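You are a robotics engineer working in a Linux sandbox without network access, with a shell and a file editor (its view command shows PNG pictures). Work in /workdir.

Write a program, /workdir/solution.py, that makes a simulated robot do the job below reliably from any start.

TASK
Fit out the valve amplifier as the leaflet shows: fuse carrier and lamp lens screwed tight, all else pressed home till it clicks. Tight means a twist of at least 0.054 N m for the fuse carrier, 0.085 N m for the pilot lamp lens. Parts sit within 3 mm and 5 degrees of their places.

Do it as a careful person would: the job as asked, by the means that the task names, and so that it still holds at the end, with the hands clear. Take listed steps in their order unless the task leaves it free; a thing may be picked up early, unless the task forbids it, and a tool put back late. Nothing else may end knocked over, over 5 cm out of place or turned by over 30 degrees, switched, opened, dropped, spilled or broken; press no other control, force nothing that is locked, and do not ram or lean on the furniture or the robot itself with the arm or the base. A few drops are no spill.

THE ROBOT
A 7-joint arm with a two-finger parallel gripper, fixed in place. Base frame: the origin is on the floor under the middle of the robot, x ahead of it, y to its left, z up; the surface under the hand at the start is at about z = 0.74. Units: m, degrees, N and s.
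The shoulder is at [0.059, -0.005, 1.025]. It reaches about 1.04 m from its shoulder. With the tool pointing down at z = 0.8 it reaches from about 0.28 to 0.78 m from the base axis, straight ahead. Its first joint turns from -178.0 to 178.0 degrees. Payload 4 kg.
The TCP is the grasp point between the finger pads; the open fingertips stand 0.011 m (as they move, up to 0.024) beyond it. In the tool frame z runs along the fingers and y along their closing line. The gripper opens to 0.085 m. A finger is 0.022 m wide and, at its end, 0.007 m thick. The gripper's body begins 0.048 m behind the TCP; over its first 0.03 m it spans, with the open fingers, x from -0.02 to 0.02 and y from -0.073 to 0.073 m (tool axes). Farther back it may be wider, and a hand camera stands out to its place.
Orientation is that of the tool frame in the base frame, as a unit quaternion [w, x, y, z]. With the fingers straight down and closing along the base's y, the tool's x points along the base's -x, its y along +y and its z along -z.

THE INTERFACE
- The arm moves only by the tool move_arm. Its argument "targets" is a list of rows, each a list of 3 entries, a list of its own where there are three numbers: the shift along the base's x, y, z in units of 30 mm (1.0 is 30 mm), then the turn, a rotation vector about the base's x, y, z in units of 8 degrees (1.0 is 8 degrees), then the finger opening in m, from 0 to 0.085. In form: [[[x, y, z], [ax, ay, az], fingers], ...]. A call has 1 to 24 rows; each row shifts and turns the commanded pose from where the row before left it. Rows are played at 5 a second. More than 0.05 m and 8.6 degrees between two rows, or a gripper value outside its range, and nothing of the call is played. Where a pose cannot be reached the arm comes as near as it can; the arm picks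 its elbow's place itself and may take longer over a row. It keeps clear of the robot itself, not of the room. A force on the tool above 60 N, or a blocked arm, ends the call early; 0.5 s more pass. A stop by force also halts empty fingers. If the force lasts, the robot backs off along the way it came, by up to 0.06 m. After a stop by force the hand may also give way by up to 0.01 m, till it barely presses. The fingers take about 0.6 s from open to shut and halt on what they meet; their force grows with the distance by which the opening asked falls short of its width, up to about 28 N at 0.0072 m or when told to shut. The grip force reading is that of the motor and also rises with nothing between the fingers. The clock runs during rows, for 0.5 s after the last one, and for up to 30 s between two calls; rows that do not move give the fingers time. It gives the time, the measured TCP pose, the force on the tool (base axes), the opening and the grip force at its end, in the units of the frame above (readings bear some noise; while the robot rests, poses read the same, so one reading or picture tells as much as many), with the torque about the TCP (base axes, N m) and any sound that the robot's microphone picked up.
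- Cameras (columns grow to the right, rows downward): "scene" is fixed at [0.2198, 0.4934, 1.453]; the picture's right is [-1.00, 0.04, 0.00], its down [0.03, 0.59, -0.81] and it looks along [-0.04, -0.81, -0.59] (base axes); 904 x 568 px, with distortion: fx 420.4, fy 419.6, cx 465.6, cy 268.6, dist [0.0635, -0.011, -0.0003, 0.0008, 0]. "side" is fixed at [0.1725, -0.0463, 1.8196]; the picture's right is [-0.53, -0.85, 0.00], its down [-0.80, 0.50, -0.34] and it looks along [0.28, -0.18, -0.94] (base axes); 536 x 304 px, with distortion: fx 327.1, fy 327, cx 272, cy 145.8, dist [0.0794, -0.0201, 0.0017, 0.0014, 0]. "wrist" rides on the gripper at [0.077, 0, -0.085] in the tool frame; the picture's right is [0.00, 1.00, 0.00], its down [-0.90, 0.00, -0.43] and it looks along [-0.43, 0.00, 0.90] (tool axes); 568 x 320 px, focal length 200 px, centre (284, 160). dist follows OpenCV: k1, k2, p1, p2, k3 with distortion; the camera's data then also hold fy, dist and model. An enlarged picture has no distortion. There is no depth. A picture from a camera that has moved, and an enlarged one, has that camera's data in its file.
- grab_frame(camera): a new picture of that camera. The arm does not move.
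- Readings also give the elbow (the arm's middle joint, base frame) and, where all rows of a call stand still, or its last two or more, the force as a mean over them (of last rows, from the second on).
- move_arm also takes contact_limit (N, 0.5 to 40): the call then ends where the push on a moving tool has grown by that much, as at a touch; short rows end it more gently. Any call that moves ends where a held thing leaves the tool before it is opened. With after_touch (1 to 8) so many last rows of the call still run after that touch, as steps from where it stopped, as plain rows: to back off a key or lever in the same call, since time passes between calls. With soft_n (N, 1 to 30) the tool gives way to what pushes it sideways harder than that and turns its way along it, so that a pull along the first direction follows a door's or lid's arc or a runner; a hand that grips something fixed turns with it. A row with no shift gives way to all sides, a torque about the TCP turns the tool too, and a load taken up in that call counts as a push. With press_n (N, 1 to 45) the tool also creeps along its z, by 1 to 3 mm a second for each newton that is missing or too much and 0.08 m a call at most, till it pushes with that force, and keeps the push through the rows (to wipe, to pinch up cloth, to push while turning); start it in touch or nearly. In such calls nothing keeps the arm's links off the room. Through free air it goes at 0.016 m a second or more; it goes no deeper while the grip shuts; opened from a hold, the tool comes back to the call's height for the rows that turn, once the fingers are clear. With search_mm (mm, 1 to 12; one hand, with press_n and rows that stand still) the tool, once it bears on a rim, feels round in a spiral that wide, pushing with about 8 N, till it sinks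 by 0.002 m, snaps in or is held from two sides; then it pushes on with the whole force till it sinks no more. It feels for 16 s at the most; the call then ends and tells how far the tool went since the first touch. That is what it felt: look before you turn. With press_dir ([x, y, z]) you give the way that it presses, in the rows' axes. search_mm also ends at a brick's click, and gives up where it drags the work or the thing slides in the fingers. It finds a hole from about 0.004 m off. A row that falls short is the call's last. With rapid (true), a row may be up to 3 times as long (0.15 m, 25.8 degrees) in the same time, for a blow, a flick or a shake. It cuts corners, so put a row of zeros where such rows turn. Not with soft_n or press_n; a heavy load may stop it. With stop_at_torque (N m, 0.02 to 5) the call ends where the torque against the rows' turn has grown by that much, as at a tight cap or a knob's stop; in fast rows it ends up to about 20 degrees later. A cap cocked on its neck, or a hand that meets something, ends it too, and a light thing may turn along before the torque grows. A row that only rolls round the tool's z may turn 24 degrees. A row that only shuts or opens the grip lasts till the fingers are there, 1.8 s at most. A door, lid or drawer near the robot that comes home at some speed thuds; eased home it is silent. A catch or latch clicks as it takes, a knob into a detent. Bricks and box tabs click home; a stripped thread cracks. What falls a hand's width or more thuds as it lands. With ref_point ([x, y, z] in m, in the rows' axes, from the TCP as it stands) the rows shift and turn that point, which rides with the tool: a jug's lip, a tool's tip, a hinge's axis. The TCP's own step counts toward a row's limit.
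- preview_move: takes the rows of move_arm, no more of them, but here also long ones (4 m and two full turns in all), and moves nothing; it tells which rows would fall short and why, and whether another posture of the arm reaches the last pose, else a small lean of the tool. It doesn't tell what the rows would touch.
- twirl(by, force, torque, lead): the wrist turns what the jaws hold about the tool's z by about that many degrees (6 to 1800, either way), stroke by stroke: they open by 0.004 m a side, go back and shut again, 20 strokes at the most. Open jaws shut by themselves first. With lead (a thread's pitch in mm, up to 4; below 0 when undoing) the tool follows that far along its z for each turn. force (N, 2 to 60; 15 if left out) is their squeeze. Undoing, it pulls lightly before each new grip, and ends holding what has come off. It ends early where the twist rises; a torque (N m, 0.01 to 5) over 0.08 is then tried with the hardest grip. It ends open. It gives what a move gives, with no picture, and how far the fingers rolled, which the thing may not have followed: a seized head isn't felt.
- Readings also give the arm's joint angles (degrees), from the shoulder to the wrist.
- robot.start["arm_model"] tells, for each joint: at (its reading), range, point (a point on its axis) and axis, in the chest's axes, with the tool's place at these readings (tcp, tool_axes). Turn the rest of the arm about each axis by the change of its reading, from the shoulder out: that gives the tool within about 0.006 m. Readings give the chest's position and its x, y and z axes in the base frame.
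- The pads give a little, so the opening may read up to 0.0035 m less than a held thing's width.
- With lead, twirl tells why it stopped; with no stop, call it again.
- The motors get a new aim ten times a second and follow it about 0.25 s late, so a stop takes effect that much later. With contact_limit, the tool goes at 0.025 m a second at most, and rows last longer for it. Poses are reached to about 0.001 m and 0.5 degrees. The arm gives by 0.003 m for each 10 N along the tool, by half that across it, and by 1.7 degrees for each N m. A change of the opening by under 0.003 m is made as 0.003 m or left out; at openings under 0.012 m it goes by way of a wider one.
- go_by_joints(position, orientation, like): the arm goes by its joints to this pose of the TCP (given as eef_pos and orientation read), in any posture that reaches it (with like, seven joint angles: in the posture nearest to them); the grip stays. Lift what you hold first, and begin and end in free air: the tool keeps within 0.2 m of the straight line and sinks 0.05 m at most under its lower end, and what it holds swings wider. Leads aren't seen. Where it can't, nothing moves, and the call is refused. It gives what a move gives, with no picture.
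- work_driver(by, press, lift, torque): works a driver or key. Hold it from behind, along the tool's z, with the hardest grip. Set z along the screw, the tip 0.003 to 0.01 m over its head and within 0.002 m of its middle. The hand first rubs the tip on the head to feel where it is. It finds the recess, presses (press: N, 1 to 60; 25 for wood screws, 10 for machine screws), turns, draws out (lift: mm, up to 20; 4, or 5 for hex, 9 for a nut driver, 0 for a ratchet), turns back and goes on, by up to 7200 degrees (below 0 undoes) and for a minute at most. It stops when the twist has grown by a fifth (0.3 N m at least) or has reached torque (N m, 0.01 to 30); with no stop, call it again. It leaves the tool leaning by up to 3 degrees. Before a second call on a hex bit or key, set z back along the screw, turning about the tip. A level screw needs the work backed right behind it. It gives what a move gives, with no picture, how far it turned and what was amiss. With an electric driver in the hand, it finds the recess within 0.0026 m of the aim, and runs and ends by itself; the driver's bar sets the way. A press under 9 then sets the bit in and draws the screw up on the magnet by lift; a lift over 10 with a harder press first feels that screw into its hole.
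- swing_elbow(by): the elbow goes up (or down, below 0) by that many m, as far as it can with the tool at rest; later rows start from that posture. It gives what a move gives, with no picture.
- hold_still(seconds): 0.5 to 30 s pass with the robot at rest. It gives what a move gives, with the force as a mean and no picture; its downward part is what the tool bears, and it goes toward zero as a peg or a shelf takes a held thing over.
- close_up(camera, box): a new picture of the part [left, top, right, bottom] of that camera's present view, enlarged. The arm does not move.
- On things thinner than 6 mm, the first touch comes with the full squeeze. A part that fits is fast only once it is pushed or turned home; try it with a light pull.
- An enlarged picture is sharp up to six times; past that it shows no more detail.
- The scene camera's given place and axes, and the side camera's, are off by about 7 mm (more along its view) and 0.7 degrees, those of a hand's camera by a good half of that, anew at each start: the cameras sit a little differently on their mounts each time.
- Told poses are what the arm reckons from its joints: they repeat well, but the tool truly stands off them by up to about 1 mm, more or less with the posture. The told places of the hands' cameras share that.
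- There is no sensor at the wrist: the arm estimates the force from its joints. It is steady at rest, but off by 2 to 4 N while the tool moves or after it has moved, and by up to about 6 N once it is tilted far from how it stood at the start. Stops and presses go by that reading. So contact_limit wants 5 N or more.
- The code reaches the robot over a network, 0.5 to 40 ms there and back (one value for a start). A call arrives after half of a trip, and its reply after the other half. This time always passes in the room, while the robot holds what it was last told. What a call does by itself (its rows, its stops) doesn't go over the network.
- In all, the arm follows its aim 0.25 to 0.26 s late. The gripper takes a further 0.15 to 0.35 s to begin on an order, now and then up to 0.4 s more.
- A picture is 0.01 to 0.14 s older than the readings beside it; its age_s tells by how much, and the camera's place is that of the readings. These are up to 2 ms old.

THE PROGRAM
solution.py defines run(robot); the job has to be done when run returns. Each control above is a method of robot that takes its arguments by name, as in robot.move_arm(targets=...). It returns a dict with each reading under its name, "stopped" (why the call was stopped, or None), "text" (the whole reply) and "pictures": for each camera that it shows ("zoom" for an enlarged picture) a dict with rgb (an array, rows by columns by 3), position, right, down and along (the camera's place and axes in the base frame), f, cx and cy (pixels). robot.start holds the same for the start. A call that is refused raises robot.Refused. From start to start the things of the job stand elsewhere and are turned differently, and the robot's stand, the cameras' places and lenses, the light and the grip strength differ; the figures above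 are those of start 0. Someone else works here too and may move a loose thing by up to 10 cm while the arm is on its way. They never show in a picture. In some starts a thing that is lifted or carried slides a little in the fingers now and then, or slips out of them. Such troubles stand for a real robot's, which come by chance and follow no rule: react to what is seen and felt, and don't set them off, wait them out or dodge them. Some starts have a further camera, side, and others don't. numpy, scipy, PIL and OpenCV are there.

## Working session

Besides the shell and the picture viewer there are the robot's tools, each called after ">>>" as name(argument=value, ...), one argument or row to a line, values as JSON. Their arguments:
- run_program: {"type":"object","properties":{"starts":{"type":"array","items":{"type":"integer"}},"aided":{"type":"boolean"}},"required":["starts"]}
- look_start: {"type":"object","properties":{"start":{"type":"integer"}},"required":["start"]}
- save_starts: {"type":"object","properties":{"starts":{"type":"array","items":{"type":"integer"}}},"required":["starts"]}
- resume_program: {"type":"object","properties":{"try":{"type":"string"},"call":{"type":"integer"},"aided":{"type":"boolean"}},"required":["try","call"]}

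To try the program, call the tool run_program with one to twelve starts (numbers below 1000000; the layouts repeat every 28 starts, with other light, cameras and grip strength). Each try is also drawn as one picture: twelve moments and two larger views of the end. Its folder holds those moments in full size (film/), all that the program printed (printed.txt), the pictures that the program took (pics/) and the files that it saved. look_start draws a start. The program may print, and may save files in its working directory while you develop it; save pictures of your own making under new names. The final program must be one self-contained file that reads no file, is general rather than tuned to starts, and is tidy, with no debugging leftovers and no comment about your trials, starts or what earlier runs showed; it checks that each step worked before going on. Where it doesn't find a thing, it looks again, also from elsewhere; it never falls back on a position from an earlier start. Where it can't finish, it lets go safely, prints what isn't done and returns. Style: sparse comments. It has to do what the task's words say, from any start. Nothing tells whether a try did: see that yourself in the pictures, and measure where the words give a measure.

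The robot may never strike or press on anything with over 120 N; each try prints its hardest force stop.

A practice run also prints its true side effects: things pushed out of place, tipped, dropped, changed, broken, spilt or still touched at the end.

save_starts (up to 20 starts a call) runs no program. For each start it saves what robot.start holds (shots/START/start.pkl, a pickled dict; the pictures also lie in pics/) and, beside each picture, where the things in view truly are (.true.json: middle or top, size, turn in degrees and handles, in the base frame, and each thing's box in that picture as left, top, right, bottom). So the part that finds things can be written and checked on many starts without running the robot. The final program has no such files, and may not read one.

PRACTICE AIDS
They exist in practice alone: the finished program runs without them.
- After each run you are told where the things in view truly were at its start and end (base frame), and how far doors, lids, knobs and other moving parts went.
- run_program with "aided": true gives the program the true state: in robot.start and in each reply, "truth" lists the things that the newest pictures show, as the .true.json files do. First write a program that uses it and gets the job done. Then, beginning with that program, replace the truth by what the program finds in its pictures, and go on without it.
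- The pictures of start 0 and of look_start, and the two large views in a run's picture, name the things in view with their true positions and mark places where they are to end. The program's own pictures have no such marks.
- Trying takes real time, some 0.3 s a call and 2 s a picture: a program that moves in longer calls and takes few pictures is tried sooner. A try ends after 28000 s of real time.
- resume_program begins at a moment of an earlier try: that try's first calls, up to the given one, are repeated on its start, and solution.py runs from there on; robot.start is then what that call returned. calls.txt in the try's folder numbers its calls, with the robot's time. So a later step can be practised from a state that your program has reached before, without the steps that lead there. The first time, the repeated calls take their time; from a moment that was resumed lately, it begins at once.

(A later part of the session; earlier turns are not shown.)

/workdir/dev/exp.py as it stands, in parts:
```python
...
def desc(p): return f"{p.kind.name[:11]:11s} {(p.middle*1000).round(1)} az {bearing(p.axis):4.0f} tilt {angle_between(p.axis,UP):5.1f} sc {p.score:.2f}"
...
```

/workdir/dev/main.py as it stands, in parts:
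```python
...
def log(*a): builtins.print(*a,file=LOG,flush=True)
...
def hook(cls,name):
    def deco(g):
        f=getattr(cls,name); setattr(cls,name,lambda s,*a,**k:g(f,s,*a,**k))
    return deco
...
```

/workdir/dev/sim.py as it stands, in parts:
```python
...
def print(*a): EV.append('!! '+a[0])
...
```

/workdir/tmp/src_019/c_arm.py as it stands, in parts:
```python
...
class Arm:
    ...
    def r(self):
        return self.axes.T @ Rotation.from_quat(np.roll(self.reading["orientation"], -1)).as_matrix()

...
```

```bash
cd /workdir && cat src/c_arm.py src/d_move.py dev/t40.py dev/hooks.py
```

```text
# ---------------------------------------------------------------- arm

UPPER_ARM, FOREARM, WRIST_TO_TCP = 0.4208, 0.3144, 0.3095
JOINT_LOW = np.array([-175, -126, -175, 2, -175, -117, -175])
JOINT_HIGH = np.array([175, 126, 175, 145, 175, 117, 175])
JOINT_MARGIN = np.array([15, 10, 10, 12, 12, 6, 12])
FLANGE = np.diag([-1.0, -1.0, 1.0])
FULL_OPEN = 0.085
STILL = np.zeros(3), np.zeros(3)


class Kinematics:
    """The arm as a shoulder, an elbow and a wrist, in the bench frame."""

    def __init__(self, shoulder, yaw):
        self.shoulder = shoulder
        self.base = turn(UP, yaw)

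    def forward(self, q):
        r = self.base @ turn(UP, q[..., 0]) @ turn(EY, q[..., 1]) @ turn(UP, -q[..., 2])
        p = self.shoulder + UPPER_ARM * r[..., 2]
        r = r @ turn(EY, q[..., 3])
        p = p + FOREARM * r[..., 2]
        r = r @ turn(UP, -q[..., 4]) @ turn(EY, q[..., 5]) @ turn(UP, -q[..., 6]) @ FLANGE
        return p + WRIST_TO_TCP * r[..., 2], r

    def elbow(self, q):
        return self.shoulder + UPPER_ARM * (self.base @ turn(UP, q[..., 0]) @ turn(EY, q[..., 1]))[..., 2]

    def inverse(self, p, r, roll=0.0):
        """Joint angles for poses, the fifth near roll, and by how many degrees they keep inside their range."""
        w = (p - WRIST_TO_TCP * r[..., 2] - self.shoulder) @ self.base
        d = np.linalg.norm(w, axis=-1)
        bend = (d ** 2 - UPPER_ARM ** 2 - FOREARM ** 2) / (2 * UPPER_ARM * FOREARM)
        q4 = np.arccos(np.clip(bend, -1, 1))
        q2 = np.arccos(w[..., 2] / d) - np.arctan2(FOREARM * np.sin(q4), UPPER_ARM + FOREARM * np.cos(q4))
        forearm = self.base @ turn(UP, bearing(w)) @ turn(EY, np.degrees(q2 + q4))
        hand = np.swapaxes(forearm, -1, -2) @ r @ FLANGE
        side = np.where(np.abs(wrap(bearing(hand[..., 2]) + roll)) > 101, -1.0, 1.0)
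        q5 = -np.arctan2(side * hand[..., 1, 2], side * hand[..., 0, 2])
        q6 = side * np.arccos(np.clip(hand[..., 2, 2], -1, 1))
        q7 = -np.arctan2(side * hand[..., 2, 1], -side * hand[..., 2, 0])
        q = np.degrees(np.stack([np.radians(bearing(w)), q2, 0 * q2, q4, q5, q6, q7], -1))
        room = (np.minimum(q - JOINT_LOW, JOINT_HIGH - q) - JOINT_MARGIN).min(-1)
        return q, room - 100 * np.maximum(bend - 1, 0)

    def room_beside(self, p, r, q):
        """The room at poses close to those of q; none if the wrist would have to swing round."""
        near, room = self.inverse(p, r)
        return np.where(np.abs(near - q).max(-1) < 60, room, -90)


class Arm:
    """The robot's controls, with poses in the bench frame."""

    def __init__(self, robot):
        self.robot = robot
        self.reading = robot.start
        self.opening = FULL_OPEN
        self.snapped = False
        self.load = None  # the held part, in the tool frame
        self.origin, self.axes = np.zeros(3), np.eye(3)
        self.offset = np.zeros(3)  # of the hand's own reckoning from the camera's
        self.aim = self.p, self.r
        self.set_bench(np.zeros(3), 0.0)

    def set_bench(self, origin, yaw):
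        p, r = self.origin + self.axes @ self.aim[0], self.axes @ self.aim[1]
        self.origin, self.yaw, self.axes = np.asarray(origin, float), yaw, turn(UP, yaw)
        self.aim = (p - self.origin) @ self.axes, self.axes.T @ r
        start = self.robot.start
        points = np.array(start["arm_model"]["point"])
        shoulder = np.array(start["chest position"]) + [points[0, 0], points[0, 1], points[1, 2]]
        self.kin = Kinematics((shoulder - self.origin) @ self.axes, -yaw)

    @property
    def p(self):
        return (np.array(self.reading["eef_pos"]) - self.origin) @ self.axes - self.offset

    @property
    def r(self):
        return self.axes.T @ Rotation.from_quat(np.roll(self.reading["orientation"], -1)).as_matrix()

    @property
    def q(self):
        return np.array(self.reading["joint angles"])

    @property
    def force(self):
        return np.array(self.reading.get("mean force", self.reading["force"])) @ self.axes

    @property
    def width(self):
        return self.reading["width"]

    def learn(self, p):
        """Takes note that a seat has drawn the tool to where the camera puts p."""
        change = 0.5 * (self.p - p).clip(-0.002, 0.002) * [1, 1, 0]
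        self.offset = self.offset + change
        self.aim = self.aim[0] - change, self.aim[1]

    def ask(self, name, **arguments):
        try:
            reply = getattr(self.robot, name)(**arguments)
        except self.robot.Refused as refusal:
            raise Trouble(f"{name} was refused: {refusal}") from refusal
        self.snapped |= any(line.startswith("heard") and "snap" in line for line in reply["text"].split("\n"))
        return reply

    def call(self, name, **arguments):
        self.reading = self.ask(name, **arguments)
        self.sync()
        return self.reading

    def sync(self):
        """Takes the measured pose for the commanded one, as it is in free air."""
        self.aim = self.p, self.r

    def play(self, steps, **options):
        """Plays (shift, turn) steps from the commanded pose; tells why they ended early, if they did."""
        for i in range(0, len(steps), 24):
            p, r = self.aim
            rows = []
            for shift, spin in steps[i:i + 24]:
                rows.append([(self.axes @ shift / 0.03).tolist(), (self.axes @ spin / 8).tolist(), float(self.opening)])
                p, r = p + shift, Rotation.from_rotvec(spin, degrees=True).as_matrix() @ r
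            reply = self.call("move_arm", targets=rows, **options)
            if self.load is not None and self.width < 0.004:
                kind, self.load = self.load.kind, None
                raise Lost(f"the {kind.name} slipped out")
            if reply["stopped"] or "out of reach" in reply["text"]:
                return reply["stopped"] or "out of reach"
            if "press_n" not in options:
                self.aim = p, r
        return None

    def follow(self, legs, rest=1, **options):
        """Plays legs of poses and a step length one after the other, easing in and out of each."""
        steps, (p, r) = [], self.aim
        for poses, step in legs:
            ps, rs = (np.array(x) for x in zip((p, r), *poses))
            spins = rotvec(rs[1:] @ np.swapaxes(rs[:-1], 1, 2))
            cost = np.maximum(np.linalg.norm(np.diff(ps, axis=0), axis=1) / step, np.linalg.norm(spins, axis=1) / 8.2)
            marks = np.r_[0, np.cumsum(cost + 1e-9)]
            paces = np.r_[0.5, np.ones(int(marks[-1])), 0.5] if marks[-1] > 0.5 else np.ones(1)
            for s in np.cumsum(paces) / paces.sum() * marks[-1]:
                i = min(np.searchsorted(marks, s) - 1, len(cost) - 1)
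                t = (s - marks[i]) / (marks[i + 1] - marks[i])
                p_next = ps[i] + t * (ps[i + 1] - ps[i])
                r_next = Rotation.from_rotvec(t * spins[i], degrees=True).as_matrix() @ rs[i]
                steps.append((p_next - p, rotvec(r_next @ r.T)))
                p, r = p_next, r_next
        return self.play(steps + [STILL] * rest, **options)

    def line(self, p, r=None, step=0.01, **options):
        return self.follow([([(p, self.aim[1] if r is None else r)], step)], **options)

    def fingers(self, opening):
        self.opening = min(opening, FULL_OPEN)
        self.play([STILL])

    def by_joints(self, p, r):
        quaternion = np.roll(Rotation.from_matrix(self.axes @ r).as_quat(), 1)
        return self.call("go_by_joints", position=(self.origin + self.axes @ p).tolist(),
                         orientation=quaternion.tolist(), like=self.kin.inverse(p, r)[0].tolist())


# ---------------------------------------------------------------- getting about

BERTH, LEAST_GAP = 0.022, 1.2 * MM


def body_balls(opening, load=None):
    hand = hand_balls(round(float(np.clip(opening, 0, FULL_OPEN)), 3))
    if load is None:
        return hand
    skin = load.skin(0.008)
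    return np.vstack([hand, np.c_[skin, np.zeros(len(skin))]])


class Mover:
    """Takes the hand and its load from pose to pose, clear of the world."""

    def __init__(self, arm, world):
        self.arm, self.world = arm, world

    @property
    def balls(self):
        return body_balls(self.arm.width, self.arm.load)

    def gaps(self, p, r, q, balls, without=None):
        forearm = np.linspace(p - WRIST_TO_TCP * r[..., 2], self.arm.kin.elbow(q), 6, axis=-2)
        return np.minimum(self.world.clearance(p, r, balls, without=without),
                          self.world.distance(forearm).min(-1) - 0.05)

    def stations(self, p, r, q, balls, without=None):
        """Places in the open that a straight move from this pose reaches, as (cost, place, joint angles)."""
        inward = unit((self.arm.kin.shoulder - p) * [1, 1, 0])
        lifts = np.arange(0, 0.211, 0.0075)
        rs = np.broadcast_to(r, (len(lifts), 3, 3))
        best = {}
        for extra, way in enumerate((UP, UP + 0.35 * inward, UP - r[:, 2], UP + 0.8 * inward, UP - 0.5 * inward)):
            line = p + lifts[:, None] * unit(way)
            qs, room = self.arm.kin.inverse(line, rs, q[4])
            gaps = self.gaps(line, rs, qs, balls, without)
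            narrowest = np.minimum.accumulate(gaps)
            jumps = np.r_[0, np.maximum.accumulate(np.abs(np.diff(qs, axis=0)).max(1))]
            free = ((gaps >= BERTH) & (narrowest >= min(gaps[0] - 0.3 * MM, LEAST_GAP)) & (jumps < 20)
                    & (np.minimum.accumulate(room) >= min(room[0] - 1, 0)))
            costs = lifts + 0.004 * extra + 20 * (min(gaps[0], BERTH) - np.minimum(narrowest, BERTH))
            for i in (0, 4, 8, 13, 20, 28):
                if free[i] and costs[i] < best.get(i, [np.inf])[0]:
                    best[i] = costs[i], line[i], q + qs[i] - qs[0]
            if len(best) == 6:
                break
        return list(best.values())

    def sweep(self, corners):
        qs = np.vstack([np.linspace(a, b, int(np.abs(b - a).max() / 2.5) + 3) for a, b in itertools.pairwise(corners)])
        return (*self.arm.kin.forward(qs), qs)

    def detours(self, start, goal):
        """Joint angles to pass on the way: none at first, then ever higher ones."""
        kin = self.arm.kin
        turned, between = kin.forward((start[2] + goal[2]) / 2)[1], (start[1] + goal[1]) / 2
        arches = [kin.inverse(between + arch * UP, turned, (start[2][4] + goal[2][4]) / 2) for arch in (0.08, 0.2)]
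        aloft = np.array([0, 15, 0, 80, 0, 80, 0]) + (start[2] + goal[2]) / 2 * [1, 0, 0, 0, 0, 0, 1]
        return [[], *([q] if room > 0 else None for q, room in arches), [aloft]]

    def route(self, p, r):
        arm, balls = self.arm, self.balls
        rises = (self.stations(arm.p, arm.r, arm.q, balls)
                 or self.stations(arm.p, arm.r, arm.kin.inverse(arm.p, arm.r)[0], balls))
        drops = self.stations(p, r, arm.kin.inverse(p, r)[0], balls)
        pairs = sorted(itertools.product(rises, drops), key=lambda pair: pair[0][0] + pair[1][0])
        for ways in zip(*(self.detours(*pair) for pair in pairs)):
            for ((_, p0, q0), (_, p1, q1)), way in zip(pairs, ways):
                if way is None:
                    continue
                ps, rs, qs = self.sweep([q0, *way, q1])
                if all(self.gaps(ps[::n], rs[::n], qs[::n], balls).min() >= BERTH - 0.003 for n in (4, 1)):
                    ps += np.linspace(p0 - ps[0], p1 - ps[-1], len(ps))
                    return [([(p0, arm.r)], 0.03), ([*zip(ps[1:-1], rs[1:-1]), (p1, r)], 0.045), ([(p, r)], 0.03)]
        return None

    def travel(self, p, r, rest=1):
        """Goes to the pose; False if there is no free way."""
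        arm = self.arm
        for _ in range(3):
            if abs(arm.q[2]) > 20:
                arm.call("swing_elbow", by=0.15)
            arm.sync()
            legs = self.route(p, r)
            if legs is None:
                return False
            ended = arm.follow(legs, rest=rest)
            if ended and ended != "out of reach":
                raise Trouble("the arm was held up: " + ended)
            arm.sync()
            if np.linalg.norm(arm.p - p) < 0.003 and np.linalg.norm(rotvec(arm.r @ r.T)) < 2:
                return True
        return False


"""coverage of awkward places"""
import sys; ARG=sys.argv[1:]; sys.argv=sys.argv[:1]
__name__='x'; exec(open('/workdir/dev/sim.py').read()); from builtins import print
def setup(m):
    R=Sim(m); F=R.F=Fitter(R); R.laying=False; o,yaw,F.eyes.mount=pickle.load(open(f'/workdir/dev/cal{m}.pkl','rb')); F.arm.set_bench(o,yaw); W=F.world
    F.arm.reading=R.set(np.array([0,-0.2,1.0]),hand_axes(90),0.085); F.arm.sync(); W.unseen=[]; return F
def state(F,kind):
    W=F.world; i=next(i for i,s in enumerate(SEATS) if s.home.kind is kind)
    W.fitted=[s.home for s in SEATS[:i]]; W.loose=[h for h in HOLDERS if h.kind is HANDLE]
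    if i<14: W.loose+=[upright(RECTIFIER,-324,6,755.5)]
    if i<8: W.loose+=[upright(SMALL,x,-64,762) for x in(-258,-324,-390)]
    return SEATS[i]
def show(x):
    if x is None: return 'NONE'
    if isinstance(x,Shove): return f'shove way {x.way.round(2)} len {x.length*1000:.0f} slack {x.slack*1000:.0f} z {x.r[:,2].round(2)} x {x.r[:,0].round(2)} p {(x.p*1000).round()}'
    return 'pick '+gd(x)
if not ARG:
  for m in (0,2,12):
    F=setup(m); W=F.world
    for kind,mid,az in ((FUSE,(222.3,98.4,763.2),15),(FUSE,(221,92,763.2),5),(RECTIFIER,(-207.6,5,772),-90),(POWER,(-212,-3,769.5),90),(POWER,(-208.7,-27,769.5),-90),(POWER,(-197,-27,769.5),90),(POWER,(-205,-27,769.5),100),(SHIELD,(-205,-27,768),90),(SMALL,(-205,-27,764.5),90)):
        state(F,kind); P=Part.about(kind,np.array(mid)*MM,heading(az)); W.loose.append(P); t=time.time()
        print(m,kind.name,mid,show(F.planner.way_to_move(P)),round(time.time()-t,1),flush=True)
else:
    ch=np.random.default_rng(int(ARG[0])); FS=[setup(m) for m in (0,2,12,6)]
    REG={FUSE:(185,500,-160,170),BULB:(300,480,-130,100),LENS:(150,400,-260,-30),BLACK_KNOB:(-50,400,-260,-30),SMALL:(-480,-180,-180,40),SHIELD:(-480,-120,-260,-10),POWER:(-520,-170,-130,150),RECTIFIER:(-520,-170,-130,150)}
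    for kind,(x0,x1,y0,y1) in REG.items():
        C={}
        for n in range(int(ARG[1])):
            F=FS[n%4]; W=F.world; seat=state(F,kind)
            while 1:
                ax=UP if not kind.peg and ch.random()<0.3 else heading(ch.uniform(0,360) if ch.random()<0.6 else ch.integers(4)*90+ch.normal()*4)
                b=Part.about(kind,np.array([ch.uniform(x0,x1),ch.uniform(y0,y1),0])*MM,ax,0.3)
                z=BOARD if abs(b.middle[0])<0.428 and abs(b.middle[1])<0.154 else TABLE
                b=b.moved((z-b.skin()[:,2].min())*UP)
                sk=b.skin(); up=sk[sk[:,2]>z+0.003]
                if W.distance(sk).min()>-0.0005 and (W.distance(up)<np.minimum(up[:,2]-z-0.0005,0.02)).any(): break
            W.loose.append(b)
            if F.planner.pick_for(b,seat): k='direct'
            else:
                x=F.planner.way_to_move(b)
                k='none' if x is None else 'shove' if isinstance(x,Shove) else 'forced' if angle_between(x.settled.axis,b.axis)>5 or np.linalg.norm(x.settled.middle-b.middle)>0.005 else 'move'
                if k=='none':
                    L=W.loose; W.loose=[b]; k='clear' if F.planner.way_to_move(b) else 'none'; W.loose=L
                    if k=='none': print('   ',n%4,desc(b),flush=True)
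            C[k]=C.get(k,0)+1
        print(kind.name,C,flush=True)
@hook(Scout,'survey')
def _(f,s,wanted):
    log('  survey'); seen=[]; g=s.eyes.go_and_see
    def spy(*a,**k): v=g(*a,**k); seen.append(v); return v
    s.eyes.go_and_see=spy
    try: f(s,wanted)
    finally: del s.eyes.go_and_see
    NP[0]+=1; dump('survey',seen,fitted=[ser(p) for p in s.world.fitted],wanted=[k.home.kind.name for k in wanted])
    log(f'  survey #{NP[0]} found {len(s.world.loose)}/{len(wanted)}'); [log('      ',desc(p)) for p in s.world.loose]
@hook(Scout,'examine')
def _(f,s,part,**kw):
    try: b=f(s,part,**kw)
    except Trouble:
        k=pic('lost',s.views,[part]); dump('examine',s.views,part=ser(part),others=[ser(p) for p in s.others(part)]); log(f'  examine #{k} LOST',desc(part),vs(part)); raise
    k=pic('examine',s.views,[b]); t=true_of(b); dump('examine',s.views,part=ser(part),others=[ser(p) for p in s.others(b)],truth=t)
    log(f'  examine #{k}',desc(b),vs(b),'moved',((b.middle-part.middle)*1000).round(1),round(angle_between(b.axis,part.axis))); return b
@hook(Scout,'look')
def _(f,s,*a,**k): s.last=f(s,*a,**k); return s.last
@hook(Scout,'confirm')
def _(f,s,part):
    s.last=None
    try: return f(s,part)
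    finally:
      if s.last is not None:
        g=max(s.guesses(part,[s.last],1),key=lambda g:g.score); e=snap_to_edges(part,[s.last],(EX,EY),[],others=s.others(part))
        k=pic('confirm',[s.last],[part]); dump('confirm',[s.last],part=ser(part),others=[ser(p) for p in s.others(part)],truth=true_of(part))
        log(f'  confirm #{k} region {g.score:.2f} off {((g.middle-part.middle)*1000).round(1)} edge {e.score:.2f} off {((e.middle-part.middle)*1000).round(1)}',vs(part))
@hook(Scout,'measure')
def _(f,s,part,views): s.views=views; return f(s,part,views)
@hook(Hands,'take')
def _(f,s,part,pick): log('  take',gd(pick),'at',(pick.p*1000).round(1)); return f(s,part,pick)
@hook(Hands,'hover')
def _(f,s,*a):
    p,r=f(s,*a); log('  hover',(p*1000).round(1),'lean',round(angle_between(r[:,2],-UP)),'az',round(bearing(r[:,0])))
    if s.arm.load is not None:
        w=s.held; v=s.scout.look(w); k=pic('held',[v],[w]); dump('held',[v],part=ser(w),truth=true_of(w)); log(f'  held #{k} | before',vs(w),'|')
    return p,r
@hook(Hands,'put_down')
def _(f,s,*a): log('  put_down'); b=f(s,*a); log('  put at',desc(b)); return b
@hook(Fitter,'fit')
def _(f,s,seat,*a,**k):
    f(s,seat,*a,**k)
    v=s.scout.look(seat.home); k=pic('done',[v],[seat.home]); dump('done',[v],part=ser(seat.home),truth=true_of(seat.home)); log(f'  done #{k}',vs(seat.home))

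@hook(Hands,'press_on')
def _(f,s,*a): print('(press_on)'); return f(s,*a)
@hook(Fitter,'clear_way')
def _(f,s,*a): log('  clear_way'); return f(s,*a)
class Abort(Exception): pass
@hook(Fitter,'free_hand')
def _(f,s,*a):
    if time.time()-T0>CFG.get('limit',3000): raise Abort('time')
    return f(s,*a)
@hook(World,'place_chassis')
def _(f,s,p,r): log('  chassis',(p*1000).round(2),round(bearing(r[:,0]),3)); return f(s,p,r)
```

```bash
cd /workdir && cat dev/main.py dev/stub.sh dev/S dev/L; cat dev/sim.py | head -120; for s in 20 23 24; do echo "== $s"; cat runs/021_start$s/printed.txt | head -40; done
```

```text
exec(open('/workdir/dev/exp.py').read())
import json,os,traceback,builtins
from PIL import Image
CFG=json.load(open('/workdir/dev/cfg.json'))
LOG=open('log.txt','w'); T0=time.time()
KN={k.name:k for k in ALL}
def log(*a): builtins.print(*a,file=LOG,flush=True)
SAID={}
def print(*a):
    log('PRINT',*a); SAID[a[0]]=SAID.get(a[0],0)+1
    if SAID[a[0]]>=CFG.get('same',3) and not a[0].startswith('('): raise Abort('same')
class Spy:
    def __init__(s,robot): s.robot=robot; s.start=robot.start; s.n=0; s.w={}; s.truth=[]; s.F=None; s.Refused=robot.Refused; s.t=0
    def __getattr__(s,k):
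        f=getattr(s.robot,k)
        def g(**a):
            t0=time.time(); r=f(**a); s.w[k]=s.w.get(k,0)+time.time()-t0; s.n+=1; s.t=r.get('time',s.t)
            if r.get('pictures'): s.truth=r.get('truth',[])
            skip=('time','eef_pos','orientation','force','ft_torque','width','grasp_force','joint angles','elbow','joints allow','chest','mean force')
            extra=[l for l in r['text'].split('\n') if not l.startswith(skip)]
            if s.F and 'eef_pos' in r and k not in('close_up','grab_frame'):
                A=s.F.arm; p=(np.array(r['eef_pos'])-A.origin)@A.axes*1000
                log(f"    c{s.n} t{s.t:.0f} {k} {len(a.get('targets',[])) or ''} {({x:y for x,y in a.items() if x not in('targets','press_dir','like','position','orientation')}) or ''} p {p.round(1)} F {(np.array(r.get('mean force',r['force']))@A.axes).round(1)} w {r['width']*1000:.1f} J {np.round(r['joint angles']).astype(int).tolist()}",extra or '')
            elif any('heard' in l for l in extra): log('    c',s.n,k,extra)
            return r
        return g
def true_of(part):
    A=SPY.F.arm; T=[t for t in things(A,SPY.truth,TN[part.kind])]
    return min(T,key=lambda t:np.linalg.norm(t['c']-part.middle),default=None)
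def vs(part,r=None):
    t=true_of(part)
    if t is None: return 'no truth'
    e=(part.middle-t['c'])*1000
    return f"err {(e if r is None else e@r).round(1)} tilt {angle_between(part.axis,UP):.1f}/{t['tilt']}"
NP=[0]
def pic(name,views,parts):
    NP[0]+=1
    if CFG.get('pics',1): Image.fromarray(np.hstack([overlay(v,parts) for v in views])).save(f'{NP[0]:03d}_{name}.jpg',quality=90)
    return NP[0]
def dump(name,views,**k):
    if CFG.get('dump',1): pickle.dump(dict(k,cast=SPY.F.scout.cast,views=[dict({a:b for a,b in v.picture.items()},at=v.at,axes=v.axes,hand=v.hand,tag='') for v in views]),open(f'{NP[0]:03d}_{name}.pkl','wb'))
def ser(p): return (p.kind.name,p.foot,p.frame,p.score)
def des(t): return Part(KN[t[0]],*t[1:])
def gd(k): return f"tilt {k.grasp.tilt:3.0f} cam{'+' if k.grasp.r[2,0]>0 else '-'} w {k.grasp.width*1000:.0f} open {k.opening*1000:.0f} h {(k.grasp.p+tip_reach(k.grasp.width)*k.grasp.r[:,2])[2]*1000:.0f} lean {angle_between(k.r[:,2],-UP):3.0f} cost {k.cost:.1f}"
def hook(cls,name):
    def deco(g):
        f=getattr(cls,name); setattr(cls,name,lambda s,*a,**k:g(f,s,*a,**k))
    return deco
exec(open('/workdir/dev/hooks.py').read())
_locate=locate_bench
def locate_bench(arm,eyes):
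    F=SPY.F; n=None
    if CFG.get('resume'):
        S=pickle.load(open(CFG['resume'],'rb')); eyes.mount=S['mount']; arm.reading=SPY.robot.start; arm.aim=arm.p,arm.r; arm.set_bench(*S['bench']); arm.opening=S['opening']
        W=F.world; W.loose=[des(t) for t in S['loose']]; W.heaps=S['heaps']; W.unseen=[]; F.scout.cast=S['cast']; F.stale=S['stale']; SPY.n=S['n']
        W.fitted=[s.home for i,s in enumerate(SEATS) if i not in S['open']]; F.open_seats=[SEATS[i] for i in S['open']]
        CFG['seats']=[i for i in CFG.get('seats') or range(19) if i>=S['seat']]
        return
    if CFG.get('cached'):
        n=which(SPY)
        if n is not None and os.path.exists(f'/workdir/data/{n}/found.pkl'):
            o,yaw,eyes.mount=pickle.load(open(f'/workdir/dev/cal{n}.pkl','rb')); arm.set_bench(o,yaw)
            W=F.world; W.loose=[des(t) for t in pickle.load(open(f'/workdir/data/{n}/found.pkl','rb'))]; W.heaps=pickle.load(open(f'/workdir/data/{n}/heap.pkl','rb')); W.unseen=[]
            F.scout.cast=colour_cast(loadviews(f'/workdir/data/{n}/shots.pkl')[:20:4],W); F.stale=False
            arm.by_joints(np.array([0,-0.2,1.0]),hand_axes(90,0)); return
    _locate(arm,eyes); log('bench',arm.origin,arm.yaw,eyes.mount,'shoulder',arm.kin.shoulder)
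@hook(Fitter,'__init__')
def _(f,s,robot): f(s,robot); SPY.F=s
@hook(Fitter,'attend')
def _(f,s,seat):
    i=SEATS.index(seat)
    if CFG.get('seats') and i not in CFG['seats']: return
    W=s.world; pickle.dump(dict(first=SPY.start,mount=s.eyes.mount,bench=(s.arm.origin,s.arm.yaw),opening=s.arm.opening,loose=[ser(p) for p in W.loose],heaps=W.heaps,cast=s.scout.cast,stale=s.stale,n=SPY.n,seat=i,open=[SEATS.index(x) for x in s.open_seats]),open(f'state{i}.pkl','wb'))
    log(f'== seat {i} {seat.home.kind.name} {seat.label} call {SPY.n} sim {SPY.t:.0f} real {time.time()-T0:.0f}')
    return f(s,seat)
_run=run
def run(robot):
    global SPY
    SPY=Spy(robot)
    if CFG.get('resume'): SPY.start=pickle.load(open(CFG['resume'],'rb'))['first']
    try:
        if CFG.get('seats'):
            F=Fitter(SPY); F.work()
        else: _run(SPY)
    except Exception:
        log(traceback.format_exc()); builtins.print(traceback.format_exc()[-120:])
    builtins.print(len(SPY.F.open_seats),'open;',str(SAID)[:500])
    log(f'END sim {SPY.t:.0f} real {time.time()-T0:.0f} calls {SPY.n} cpu {time.process_time():.0f} wait {({k:round(v) for k,v in SPY.w.items()})}')
echo "exec(open('/workdir/dev/main.py').read())" > /workdir/solution.py
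#!/usr/bin/env python3
# summary of a batch: final errors, in-hand errors, sounds
import sys,glob,re
for d in sorted(glob.glob(f'/workdir/runs/{sys.argv[1]}*')):
    L=open(d+'/log.txt').read().split('\n'); out=[]; seat=''
    for l in L:
        if l.startswith('== seat'): seat=l.split()[2]
        m=re.search(r'done #(\d+) err \[(.*?)\] tilt [\d.]+/(\d+)',l)
        if m:
            e=[float(x) for x in m[2].split()]; n=sum(x*x for x in e)**.5
            if n<30 and (n>1.8 or int(m[3])>2): out.append(f's{seat} done#{m[1]} {e} t{m[3]}')
        m=re.search(r'held #(\d+).*before err \[(.*?)\] tilt [\d.]+/(\d+)',l)
        if m:
            e=[float(x) for x in m[2].split()]; n=sum(x*x for x in e)**.5
            if n<30 and (n>2.5 or int(m[3])>3): out.append(f's{seat} held#{m[1]} {e} t{m[3]}')
        m=re.search(r"c(\d+) .*heard: ([^']*)",l)
        if m and m[2]!='snap': out.append(f's{seat} c{m[1]} {m[2]}')
    print(d.split('/')[-1],'search',sum('search_mm' in l for l in L),'put',sum('put at' in l for l in L),'|','; '.join(out))
#!/bin/bash
# L run from to [width] : log slice with calls
sed -n "/$2/,/$3/p" /workdir/runs/$1*/log.txt | grep -v "^       " | sed 's/move_arm //; s/the force on the tool changed by as much as was asked/touch/; s/the commanded pose .*//; s/^    c/c/' | cut -c1-${4:-190}
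"""kinematic dry run: python3 dev/sim.py '[(parts layout, stand layout, seed)]'"""
exec(open('/workdir/dev/exp.py').read())
KN={k.name:k for k in ALL}
def gd(k): return f"tilt {k.grasp.tilt:3.0f} cam{'+' if k.grasp.r[2,0]>0 else '-'} w {k.grasp.width*1000:.0f} open {k.opening*1000:.0f} lean {angle_between(k.r[:,2],-UP):3.0f} cost {k.cost:.1f}"
class Sim:
    Refused=KeyError
    def __init__(s,n): s.start=start_of(n); s.rd={k:v for k,v in s.start.items() if k!='pictures'}; s.t=0
    def set(s,p,r,w):
        A=s.F.arm; q,room=A.kin.inverse(p,r,s.rd['joint angles'][4])
        if room<-14: q,room=A.kin.inverse(p,r)
        s.rd=dict(s.rd,eef_pos=(A.origin+A.axes@p).tolist(),orientation=np.roll(Rotation.from_matrix(A.axes@r).as_quat(),1).tolist(),width=w,stopped=None,text='')
        s.rd['joint angles']=list(q); s.rd['fingers rolled']=700; return s.rd
    def move_arm(s,targets,**k):
        A=s.F.arm; p,r=A.p,A.r
        for sh,sp,w in targets:
            p=p+np.array(sh)@A.axes*0.03; r=Rotation.from_rotvec(np.array(sp)@A.axes*8,degrees=True).as_matrix()@r; s.t+=0.2
            if 'contact_limit' in k and A.load is not None and s.laying:
                p[2]+=max(0,TABLE-A.load.carried(p,r).skin()[:,2].min())
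            s.set(p,r,w or s.gw)
        return s.rd
    def swing_elbow(s,by): return s.rd
    def twirl(s,**k): return dict(s.rd,text='rose to the torque')
def patch(cls,name,g):
    f=getattr(cls,name); setattr(cls,name,lambda s,*a,**k:g(f,s,*a,**k))
EV=[]
def ex(f,s,part):
    side=bearing(part.axis) if abs(part.axis[2])<0.9 else 0
    for sd in (side,45),(side+(90 if abs(side)>90 else -90),40),(side+180,45): s.eyes.go_and_see(part.middle,slant(*sd),0.2,0.07,part)
    for seat in SEATS:
        if stands_in(part,seat): return part
    return part
patch(Scout,'examine',ex); patch(Scout,'confirm',lambda *a:None); patch(Scout,'survey',lambda *a:None); patch(Eyes,'wrist',lambda *a,**k:None)
if hasattr(Scout,'in_hand'): patch(Scout,'in_hand',lambda *a:None)
def grip(f,s,part,pick):
    s.arm.robot.gw=pick.grasp.width
    if pick.cost>5 or '-v' in sys.argv: EV.append(f'grip {desc(part)[:-8]} {gd(pick)}')
    return f(s,part,pick)
patch(Hands,'grip',grip)
def push(f,s,*a): s.arm.snapped=True
patch(Hands,'push',push)
def pd(f,s):
    s.arm.robot.laying=True; b=f(s); s.arm.robot.laying=False; b.laid=1; EV.append('put '+desc(b)[:-8]); return b
patch(Hands,'put_down',pd)
def tr(f,s,*a,**k):
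    ok=f(s,*a,**k)
    if not ok: EV.append('noway '+sys._getframe(2).f_code.co_name)
    return ok
patch(Mover,'travel',tr)
locate_bench=lambda *a:None
def print(*a): EV.append('!! '+a[0])
def scatter(W,seed):
    ch=np.random.default_rng(seed)
    for i in ch.choice(len(W.loose),6,replace=False):
        old=W.loose[i]
        if old.kind is HANDLE: continue
        for _ in range(200):
            ax=UP if not old.kind.peg and ch.random()<0.4 else heading(ch.uniform(0,360)); m=old.middle+ch.uniform(0.03,0.1)*heading(ch.uniform(0,360))
            b=Part.about(old.kind,m,ax,0.3); b=b.moved((0.80-b.skin()[:,2].min())*UP)
            while W.distance(b.skin(),without=old).min()>0.0006 and b.middle[2]>0.7: b=b.moved(-MM*UP)
            low=b.skin()[:,2].min()
            if min(abs(low-TABLE),abs(low-BOARD))<0.0012 and rest_gaps(b.kind,b.middle[None],b.axis[None],W)[1][0]<0.003: W.loose[i]=b; break
if __name__=='__main__':
  import builtins
  for n,m,seed in eval(sys.argv[1]):
    R=Sim(m); F=R.F=Fitter(R); R.laying=False; o,yaw,F.eyes.mount=pickle.load(open(f'/workdir/dev/cal{m}.pkl','rb')); F.arm.set_bench(o,yaw); W=F.world
    F.arm.reading=R.set(np.array([0,-0.2,1.0]),hand_axes(90),0.085); F.arm.sync()
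    W.loose=[Part(KN[k],f,a,s) for k,f,a,s in pickle.load(open(f'data/{n}/found.pkl','rb'))]; W.heaps=pickle.load(open(f'data/{n}/heap.pkl','rb')); W.unseen=[]; F.stale=False
    if seed: scatter(W,seed)
    EV.clear(); t0=time.time(); F.work()
    builtins.print(f'== {n} {m} {seed} open {len(F.open_seats)} cpu {time.time()-t0:.0f} motion {R.t:.0f}',flush=True)
    for e,g in itertools.groupby(EV):
        c=len(list(g))
        if '-q' not in sys.argv or e[:2] in('!!',): builtins.print('   ',e,'x%d'%c if c>1 else '',flush=True)
== 20
fuse carrier, FUSE: the fuse carrier is out of the hand's reach
fuse carrier, FUSE: the fuse carrier is out of the hand's reach
fuse carrier, FUSE: the fuse carrier is out of the hand's reach
fuse carrier, FUSE: the fuse carrier is out of the hand's reach
fuse carrier, FUSE: the fuse carrier is out of the hand's reach
fuse carrier, FUSE: the fuse carrier is out of the hand's reach
fuse carrier, FUSE: the fingers missed the fuse carrier
fuse carrier, FUSE: the fuse carrier is out of the hand's reach
fuse carrier, FUSE: the fuse carrier is out of the hand's reach
rectifier, 5Y3: the rectifier is out of the hand's reach
rectifier, 5Y3: the rectifier is out of the hand's reach
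rectifier, 5Y3: the rectifier is out of the hand's reach
rectifier, 5Y3: the rectifier is out of the hand's reach
rectifier, 5Y3: the rectifier is out of the hand's reach
rectifier, 5Y3: the rectifier is out of the hand's reach
rectifier, 5Y3: the rectifier is out of the hand's reach
rectifier, 5Y3: the rectifier is out of the hand's reach
rectifier, 5Y3: the rectifier is out of the hand's reach
not done: fuse carrier, FUSE
not done: rectifier, 5Y3
== 23
fuse carrier, FUSE: a fuse carrier seems to have been moved
fuse carrier, FUSE: a fuse carrier is not where it was
power valve, right 6V6: the power valve is out of the hand's reach
power valve, right 6V6: the power valve is out of the hand's reach
power valve, right 6V6: the power valve is out of the hand's reach
power valve, right 6V6: the power valve is out of the hand's reach
power valve, right 6V6: the power valve is out of the hand's reach
power valve, right 6V6: the power valve is out of the hand's reach
power valve, right 6V6: the power valve is out of the hand's reach
power valve, right 6V6: the power valve is out of the hand's reach
power valve, right 6V6: the power valve is out of the hand's reach
not done: power valve, right 6V6
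== 24
cream knob, dial 1: a cream knob seems to have been moved
cream knob, dial 5: a cream knob is not where it was
power valve, right 6V6: the power valve is out of the hand's reach
power valve, right 6V6: the power valve is out of the hand's reach
power valve, right 6V6: the power valve is out of the hand's reach
power valve, right 6V6: the power valve is out of the hand's reach
power valve, right 6V6: the power valve is out of the hand's reach
power valve, right 6V6: the power valve is out of the hand's reach
power valve, right 6V6: the power valve is out of the hand's reach
power valve, right 6V6: the power valve is out of the hand's reach
power valve, right 6V6: the power valve is out of the hand's reach
not done: power valve, right 6V6
```

```bash
cd /workdir && cat >> dev/hooks.py <<'EOF'
@hook(Hands,'shove')
def _(f,s,part,x):
    log(f'  shove way {x.way.round(2)} len {x.length*1000:.0f} slack {x.slack*1000:.0f} z {x.r[:,2].round(2)} x {x.r[:,0].round(2)} p {(x.p*1000).round()}',desc(part)); print('(shove)')
    b=f(s,part,x); log('  shoved to',desc(b)); return b
EOF
cp dev/hooks.py dev/hooks_base.py; echo '{"cached":0,"limit":3000,"same":4,"seats":[1,14,15,16]}' > dev/cfg.json; sh dev/stub.sh; cat dev/exp.py | head -20
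```

```text
exec(open('/workdir/dev/load.py').read())
SHOTS=[]
def brief(arm,tag=''):
    r=arm.reading
    skip=('time','eef_pos','orientation','force','ft_torque','width','grasp_force','joint angles','elbow','joints allow','chest','mean force')
    extra=[l for l in r['text'].split('\n') if not l.startswith(skip)]
    print(tag,r['time'],(arm.p*1000).round(1),'F',arm.force.round(1),'T',r['ft_torque'],'w',r['width'],r['grasp_force'],'J',np.round(r['joint angles']).astype(int),extra or '')
def keep(v,tag=''):
    v.tag=tag; SHOTS.append(dict(v.picture,tag=tag,at=v.at,axes=v.axes,hand=getattr(v,'hand',None))); return v
def save(): pickle.dump(SHOTS,open('shots.pkl','wb'))
def fixed_zoom(arm,point,zoom=6,cam='scene'):
    pic=arm.robot.start['pictures'][cam] if 'pictures' in arm.robot.start and cam in arm.robot.start['pictures'] else START['pictures'][cam]
    v=View(pic,arm); size=np.array(v.rgb.shape[1::-1]); half=size/2/zoom
    m=np.clip(v.project(point),half,size-half)
    v=View(arm.robot.close_up(camera=cam,box=np.r_[m-half,m+half].tolist())['pictures']['zoom'],arm); v.hand=arm.p,arm.r,arm.width
    return v
def things(arm,truth,name):
    return [dict(t,c=(np.array(t['centre'])-arm.origin)@arm.axes) for t in truth if name in t['name']]
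def loadviews(path):
    out=[]
```

>>> run_program(
  starts=[20,23,24],
  aided=true,
)

```text
start 20: the program ran to its end; ended at 1108 s after 511 calls; force stops 0; side effects: none; picture: runs/022_start20/film.png
truly, at the start (base frame, m): valve shield middle [0.549, -0.132, 0.762], turned 161.0 degrees; small valve middle [0.741, -0.098, 0.79], turned -135.0 degrees; valve shield middle [0.716, 0.011, 0.754], turned -48.0 degrees; small valve middle [0.694, -0.144, 0.79], turned -135.0 degrees; fluted knob middle [0.283, -0.489, 0.763], turned -127.0 degrees; valve shield middle [0.619, -0.059, 0.754], turned -115.0 degrees; black-based power valve middle [0.791, -0.147, 0.797], turned -135.0 degrees; black-based power valve middle [0.767, -0.338, 0.769], turned 112.0 degrees; small valve middle [0.648, -0.191, 0.79], turned -135.0 degrees; brown-based rectifier valve middle [0.662, -0.276, 0.772], turned -105.0 degrees; fuse carrier middle [0.424, -0.646, 0.763], turned -28.0 degrees; pilot bulb middle [0.228, -0.681, 0.788], turned -135.0 degrees; fluted knob middle [0.153, -0.499, 0.749], turned 11.0 degrees; pilot lamp lens middle [0.086, -0.639, 0.755], turned 37.0 degrees; fluted knob middle [0.223, -0.449, 0.751], turned 15.0 degrees; fluted knob middle [0.194, -0.438, 0.749], turned 57.0 degrees
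truly, at the end (base frame, m): valve shield middle [0.549, -0.132, 0.762], turned 161.0 degrees; small valve middle [0.741, -0.098, 0.79], turned -135.0 degrees; valve shield middle [0.716, 0.011, 0.754], turned -48.0 degrees; small valve middle [0.694, -0.144, 0.79], turned -135.0 degrees; fluted knob middle [0.283, -0.489, 0.763], turned -127.0 degrees; valve shield middle [0.619, -0.059, 0.754], turned -115.0 degrees; black-based power valve middle [0.473, -0.446, 0.838], turned -164.0 degrees; black-based power valve middle [0.426, -0.493, 0.838], turned -157.0 degrees; small valve middle [0.648, -0.191, 0.79], turned -135.0 degrees; brown-based rectifier valve middle [0.511, -0.513, 0.845], turned 153.0 degrees; fuse carrier middle [0.472, -0.552, 0.804], turned 172.0 degrees; fluted knob middle [0.153, -0.499, 0.749], turned 11.0 degrees; pilot lamp lens middle [0.086, -0.639, 0.755], turned 37.0 degrees; fluted knob middle [0.223, -0.449, 0.751], turned 15.0 degrees; fluted knob middle [0.194, -0.438, 0.749], turned 57.0 degrees; fluted knob middle [0.077, -0.569, 0.749], turned -163.0 degrees
15 open; {'fuse carrier, FUSE: the fuse carrier slipped out': 1, 'fuse carrier, FUSE: a fuse carrier seems to have been moved': 1, 'fuse carrier, FUSE: a fuse carrier is not where it was': 1, '(shove)': 2}

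start 23: the program ran to its end; ended at 845 s after 378 calls; force stops 0; side effects: none; picture: runs/022_start23/film.png
truly, at the start (base frame, m): valve shield middle [0.66, 0.012, 0.754], turned 129.0 degrees; small valve middle [0.812, -0.027, 0.79], turned -135.0 degrees; valve shield middle [0.72, 0.106, 0.754], turned 91.0 degrees; small valve middle [0.765, -0.074, 0.79], turned -135.0 degrees; fluted knob middle [0.37, -0.438, 0.763], turned 138.0 degrees; valve shield middle [0.718, -0.026, 0.784], turned -135.0 degrees; black-based power valve middle [0.73, -0.196, 0.77], turned -47.0 degrees; black-based power valve middle [0.642, -0.086, 0.77], turned 15.0 degrees; small valve middle [0.718, -0.12, 0.79], turned -135.0 degrees; brown-based rectifier valve middle [0.815, -0.123, 0.804], turned -135.0 degrees; fuse carrier middle [0.243, -0.651, 0.749], turned -81.0 degrees; pilot bulb middle [0.299, -0.61, 0.788], turned -135.0 degrees; fluted knob middle [0.168, -0.462, 0.749], turned -72.0 degrees; pilot lamp lens middle [0.214, -0.525, 0.769], turned -135.0 degrees; fluted knob middle [0.344, -0.321, 0.749], turned -111.0 degrees; fluted knob middle [0.166, -0.581, 0.749], turned 42.0 degrees
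truly, at the end (base frame, m): valve shield middle [0.66, 0.012, 0.754], turned 129.0 degrees; small valve middle [0.812, -0.027, 0.79], turned -135.0 degrees; valve shield middle [0.72, 0.106, 0.754], turned 91.0 degrees; small valve middle [0.765, -0.074, 0.79], turned -135.0 degrees; fluted knob middle [0.37, -0.438, 0.763], turned 138.0 degrees; valve shield middle [0.718, -0.026, 0.784], turned -135.0 degrees; black-based power valve middle [0.498, -0.422, 0.838], turned 87.0 degrees; black-based power valve middle [0.544, -0.376, 0.838], turned -127.0 degrees; small valve middle [0.718, -0.12, 0.79], turned -135.0 degrees; brown-based rectifier valve middle [0.582, -0.442, 0.845], turned -164.0 degrees; fuse carrier middle [0.543, -0.482, 0.804], turned 19.0 degrees; pilot bulb middle [0.299, -0.61, 0.788], turned -135.0 degrees; fluted knob middle [0.168, -0.462, 0.749], turned -72.0 degrees; pilot lamp lens middle [0.214, -0.525, 0.769], turned -135.0 degrees; fluted knob middle [0.344, -0.321, 0.749], turned -111.0 degrees; fluted knob middle [0.166, -0.581, 0.749], turned 42.0 degrees
15 open; {"power valve, right 6V6: the power valve is out of the hand's reach": 2, '(shove)': 1}

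start 24: the program ran to its end; ended at 734 s after 338 calls; force stops 0; side effects: none; picture: runs/022_start24/film.png
truly, at the start (base frame, m): valve shield middle [0.756, 0.098, 0.754], turned -138.0 degrees; small valve middle [0.812, -0.027, 0.79], turned -135.0 degrees; valve shield middle [0.623, -0.047, 0.754], turned 30.0 degrees; small valve middle [0.765, -0.074, 0.79], turned -135.0 degrees; fluted knob middle [0.18, -0.585, 0.749], turned 135.0 degrees; valve shield middle [0.659, 0.059, 0.754], turned 5.0 degrees; black-based power valve middle [0.841, -0.269, 0.769], turned 40.0 degrees; black-based power valve middle [0.711, -0.182, 0.769], turned -150.0 degrees; small valve middle [0.718, -0.12, 0.79], turned -135.0 degrees; brown-based rectifier valve middle [0.815, -0.123, 0.804], turned -135.0 degrees; fuse carrier middle [0.478, -0.587, 0.763], turned -38.0 degrees; pilot bulb middle [0.299, -0.61, 0.788], turned -135.0 degrees; fluted knob middle [0.197, -0.438, 0.749], turned -148.0 degrees; pilot lamp lens middle [0.223, -0.403, 0.755], turned -151.0 degrees; fluted knob middle [0.354, -0.324, 0.749], turned 84.0 degrees; fluted knob middle [0.284, -0.336, 0.749], turned 121.0 degrees
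truly, at the end (base frame, m): valve shield middle [0.756, 0.098, 0.754], turned -138.0 degrees; small valve middle [0.812, -0.027, 0.79], turned -135.0 degrees; valve shield middle [0.623, -0.047, 0.754], turned 30.0 degrees; small valve middle [0.765, -0.074, 0.79], turned -135.0 degrees; fluted knob middle [0.18, -0.585, 0.749], turned 135.0 degrees; valve shield middle [0.659, 0.059, 0.754], turned 5.0 degrees; black-based power valve middle [0.544, -0.376, 0.838], turned 22.0 degrees; black-based power valve middle [0.497, -0.422, 0.838], turned 23.0 degrees; small valve middle [0.718, -0.12, 0.79], turned -135.0 degrees; brown-based rectifier valve middle [0.582, -0.442, 0.845], turned -164.0 degrees; fuse carrier middle [0.542, -0.482, 0.804], turned 62.0 degrees; pilot bulb middle [0.299, -0.61, 0.788], turned -135.0 degrees; fluted knob middle [0.197, -0.438, 0.749], turned -148.0 degrees; pilot lamp lens middle [0.223, -0.403, 0.755], turned -151.0 degrees; fluted knob middle [0.354, -0.324, 0.749], turned 84.0 degrees; fluted knob middle [0.284, -0.336, 0.749], turned 121.0 degrees
15 open; {'(shove)': 1}
```

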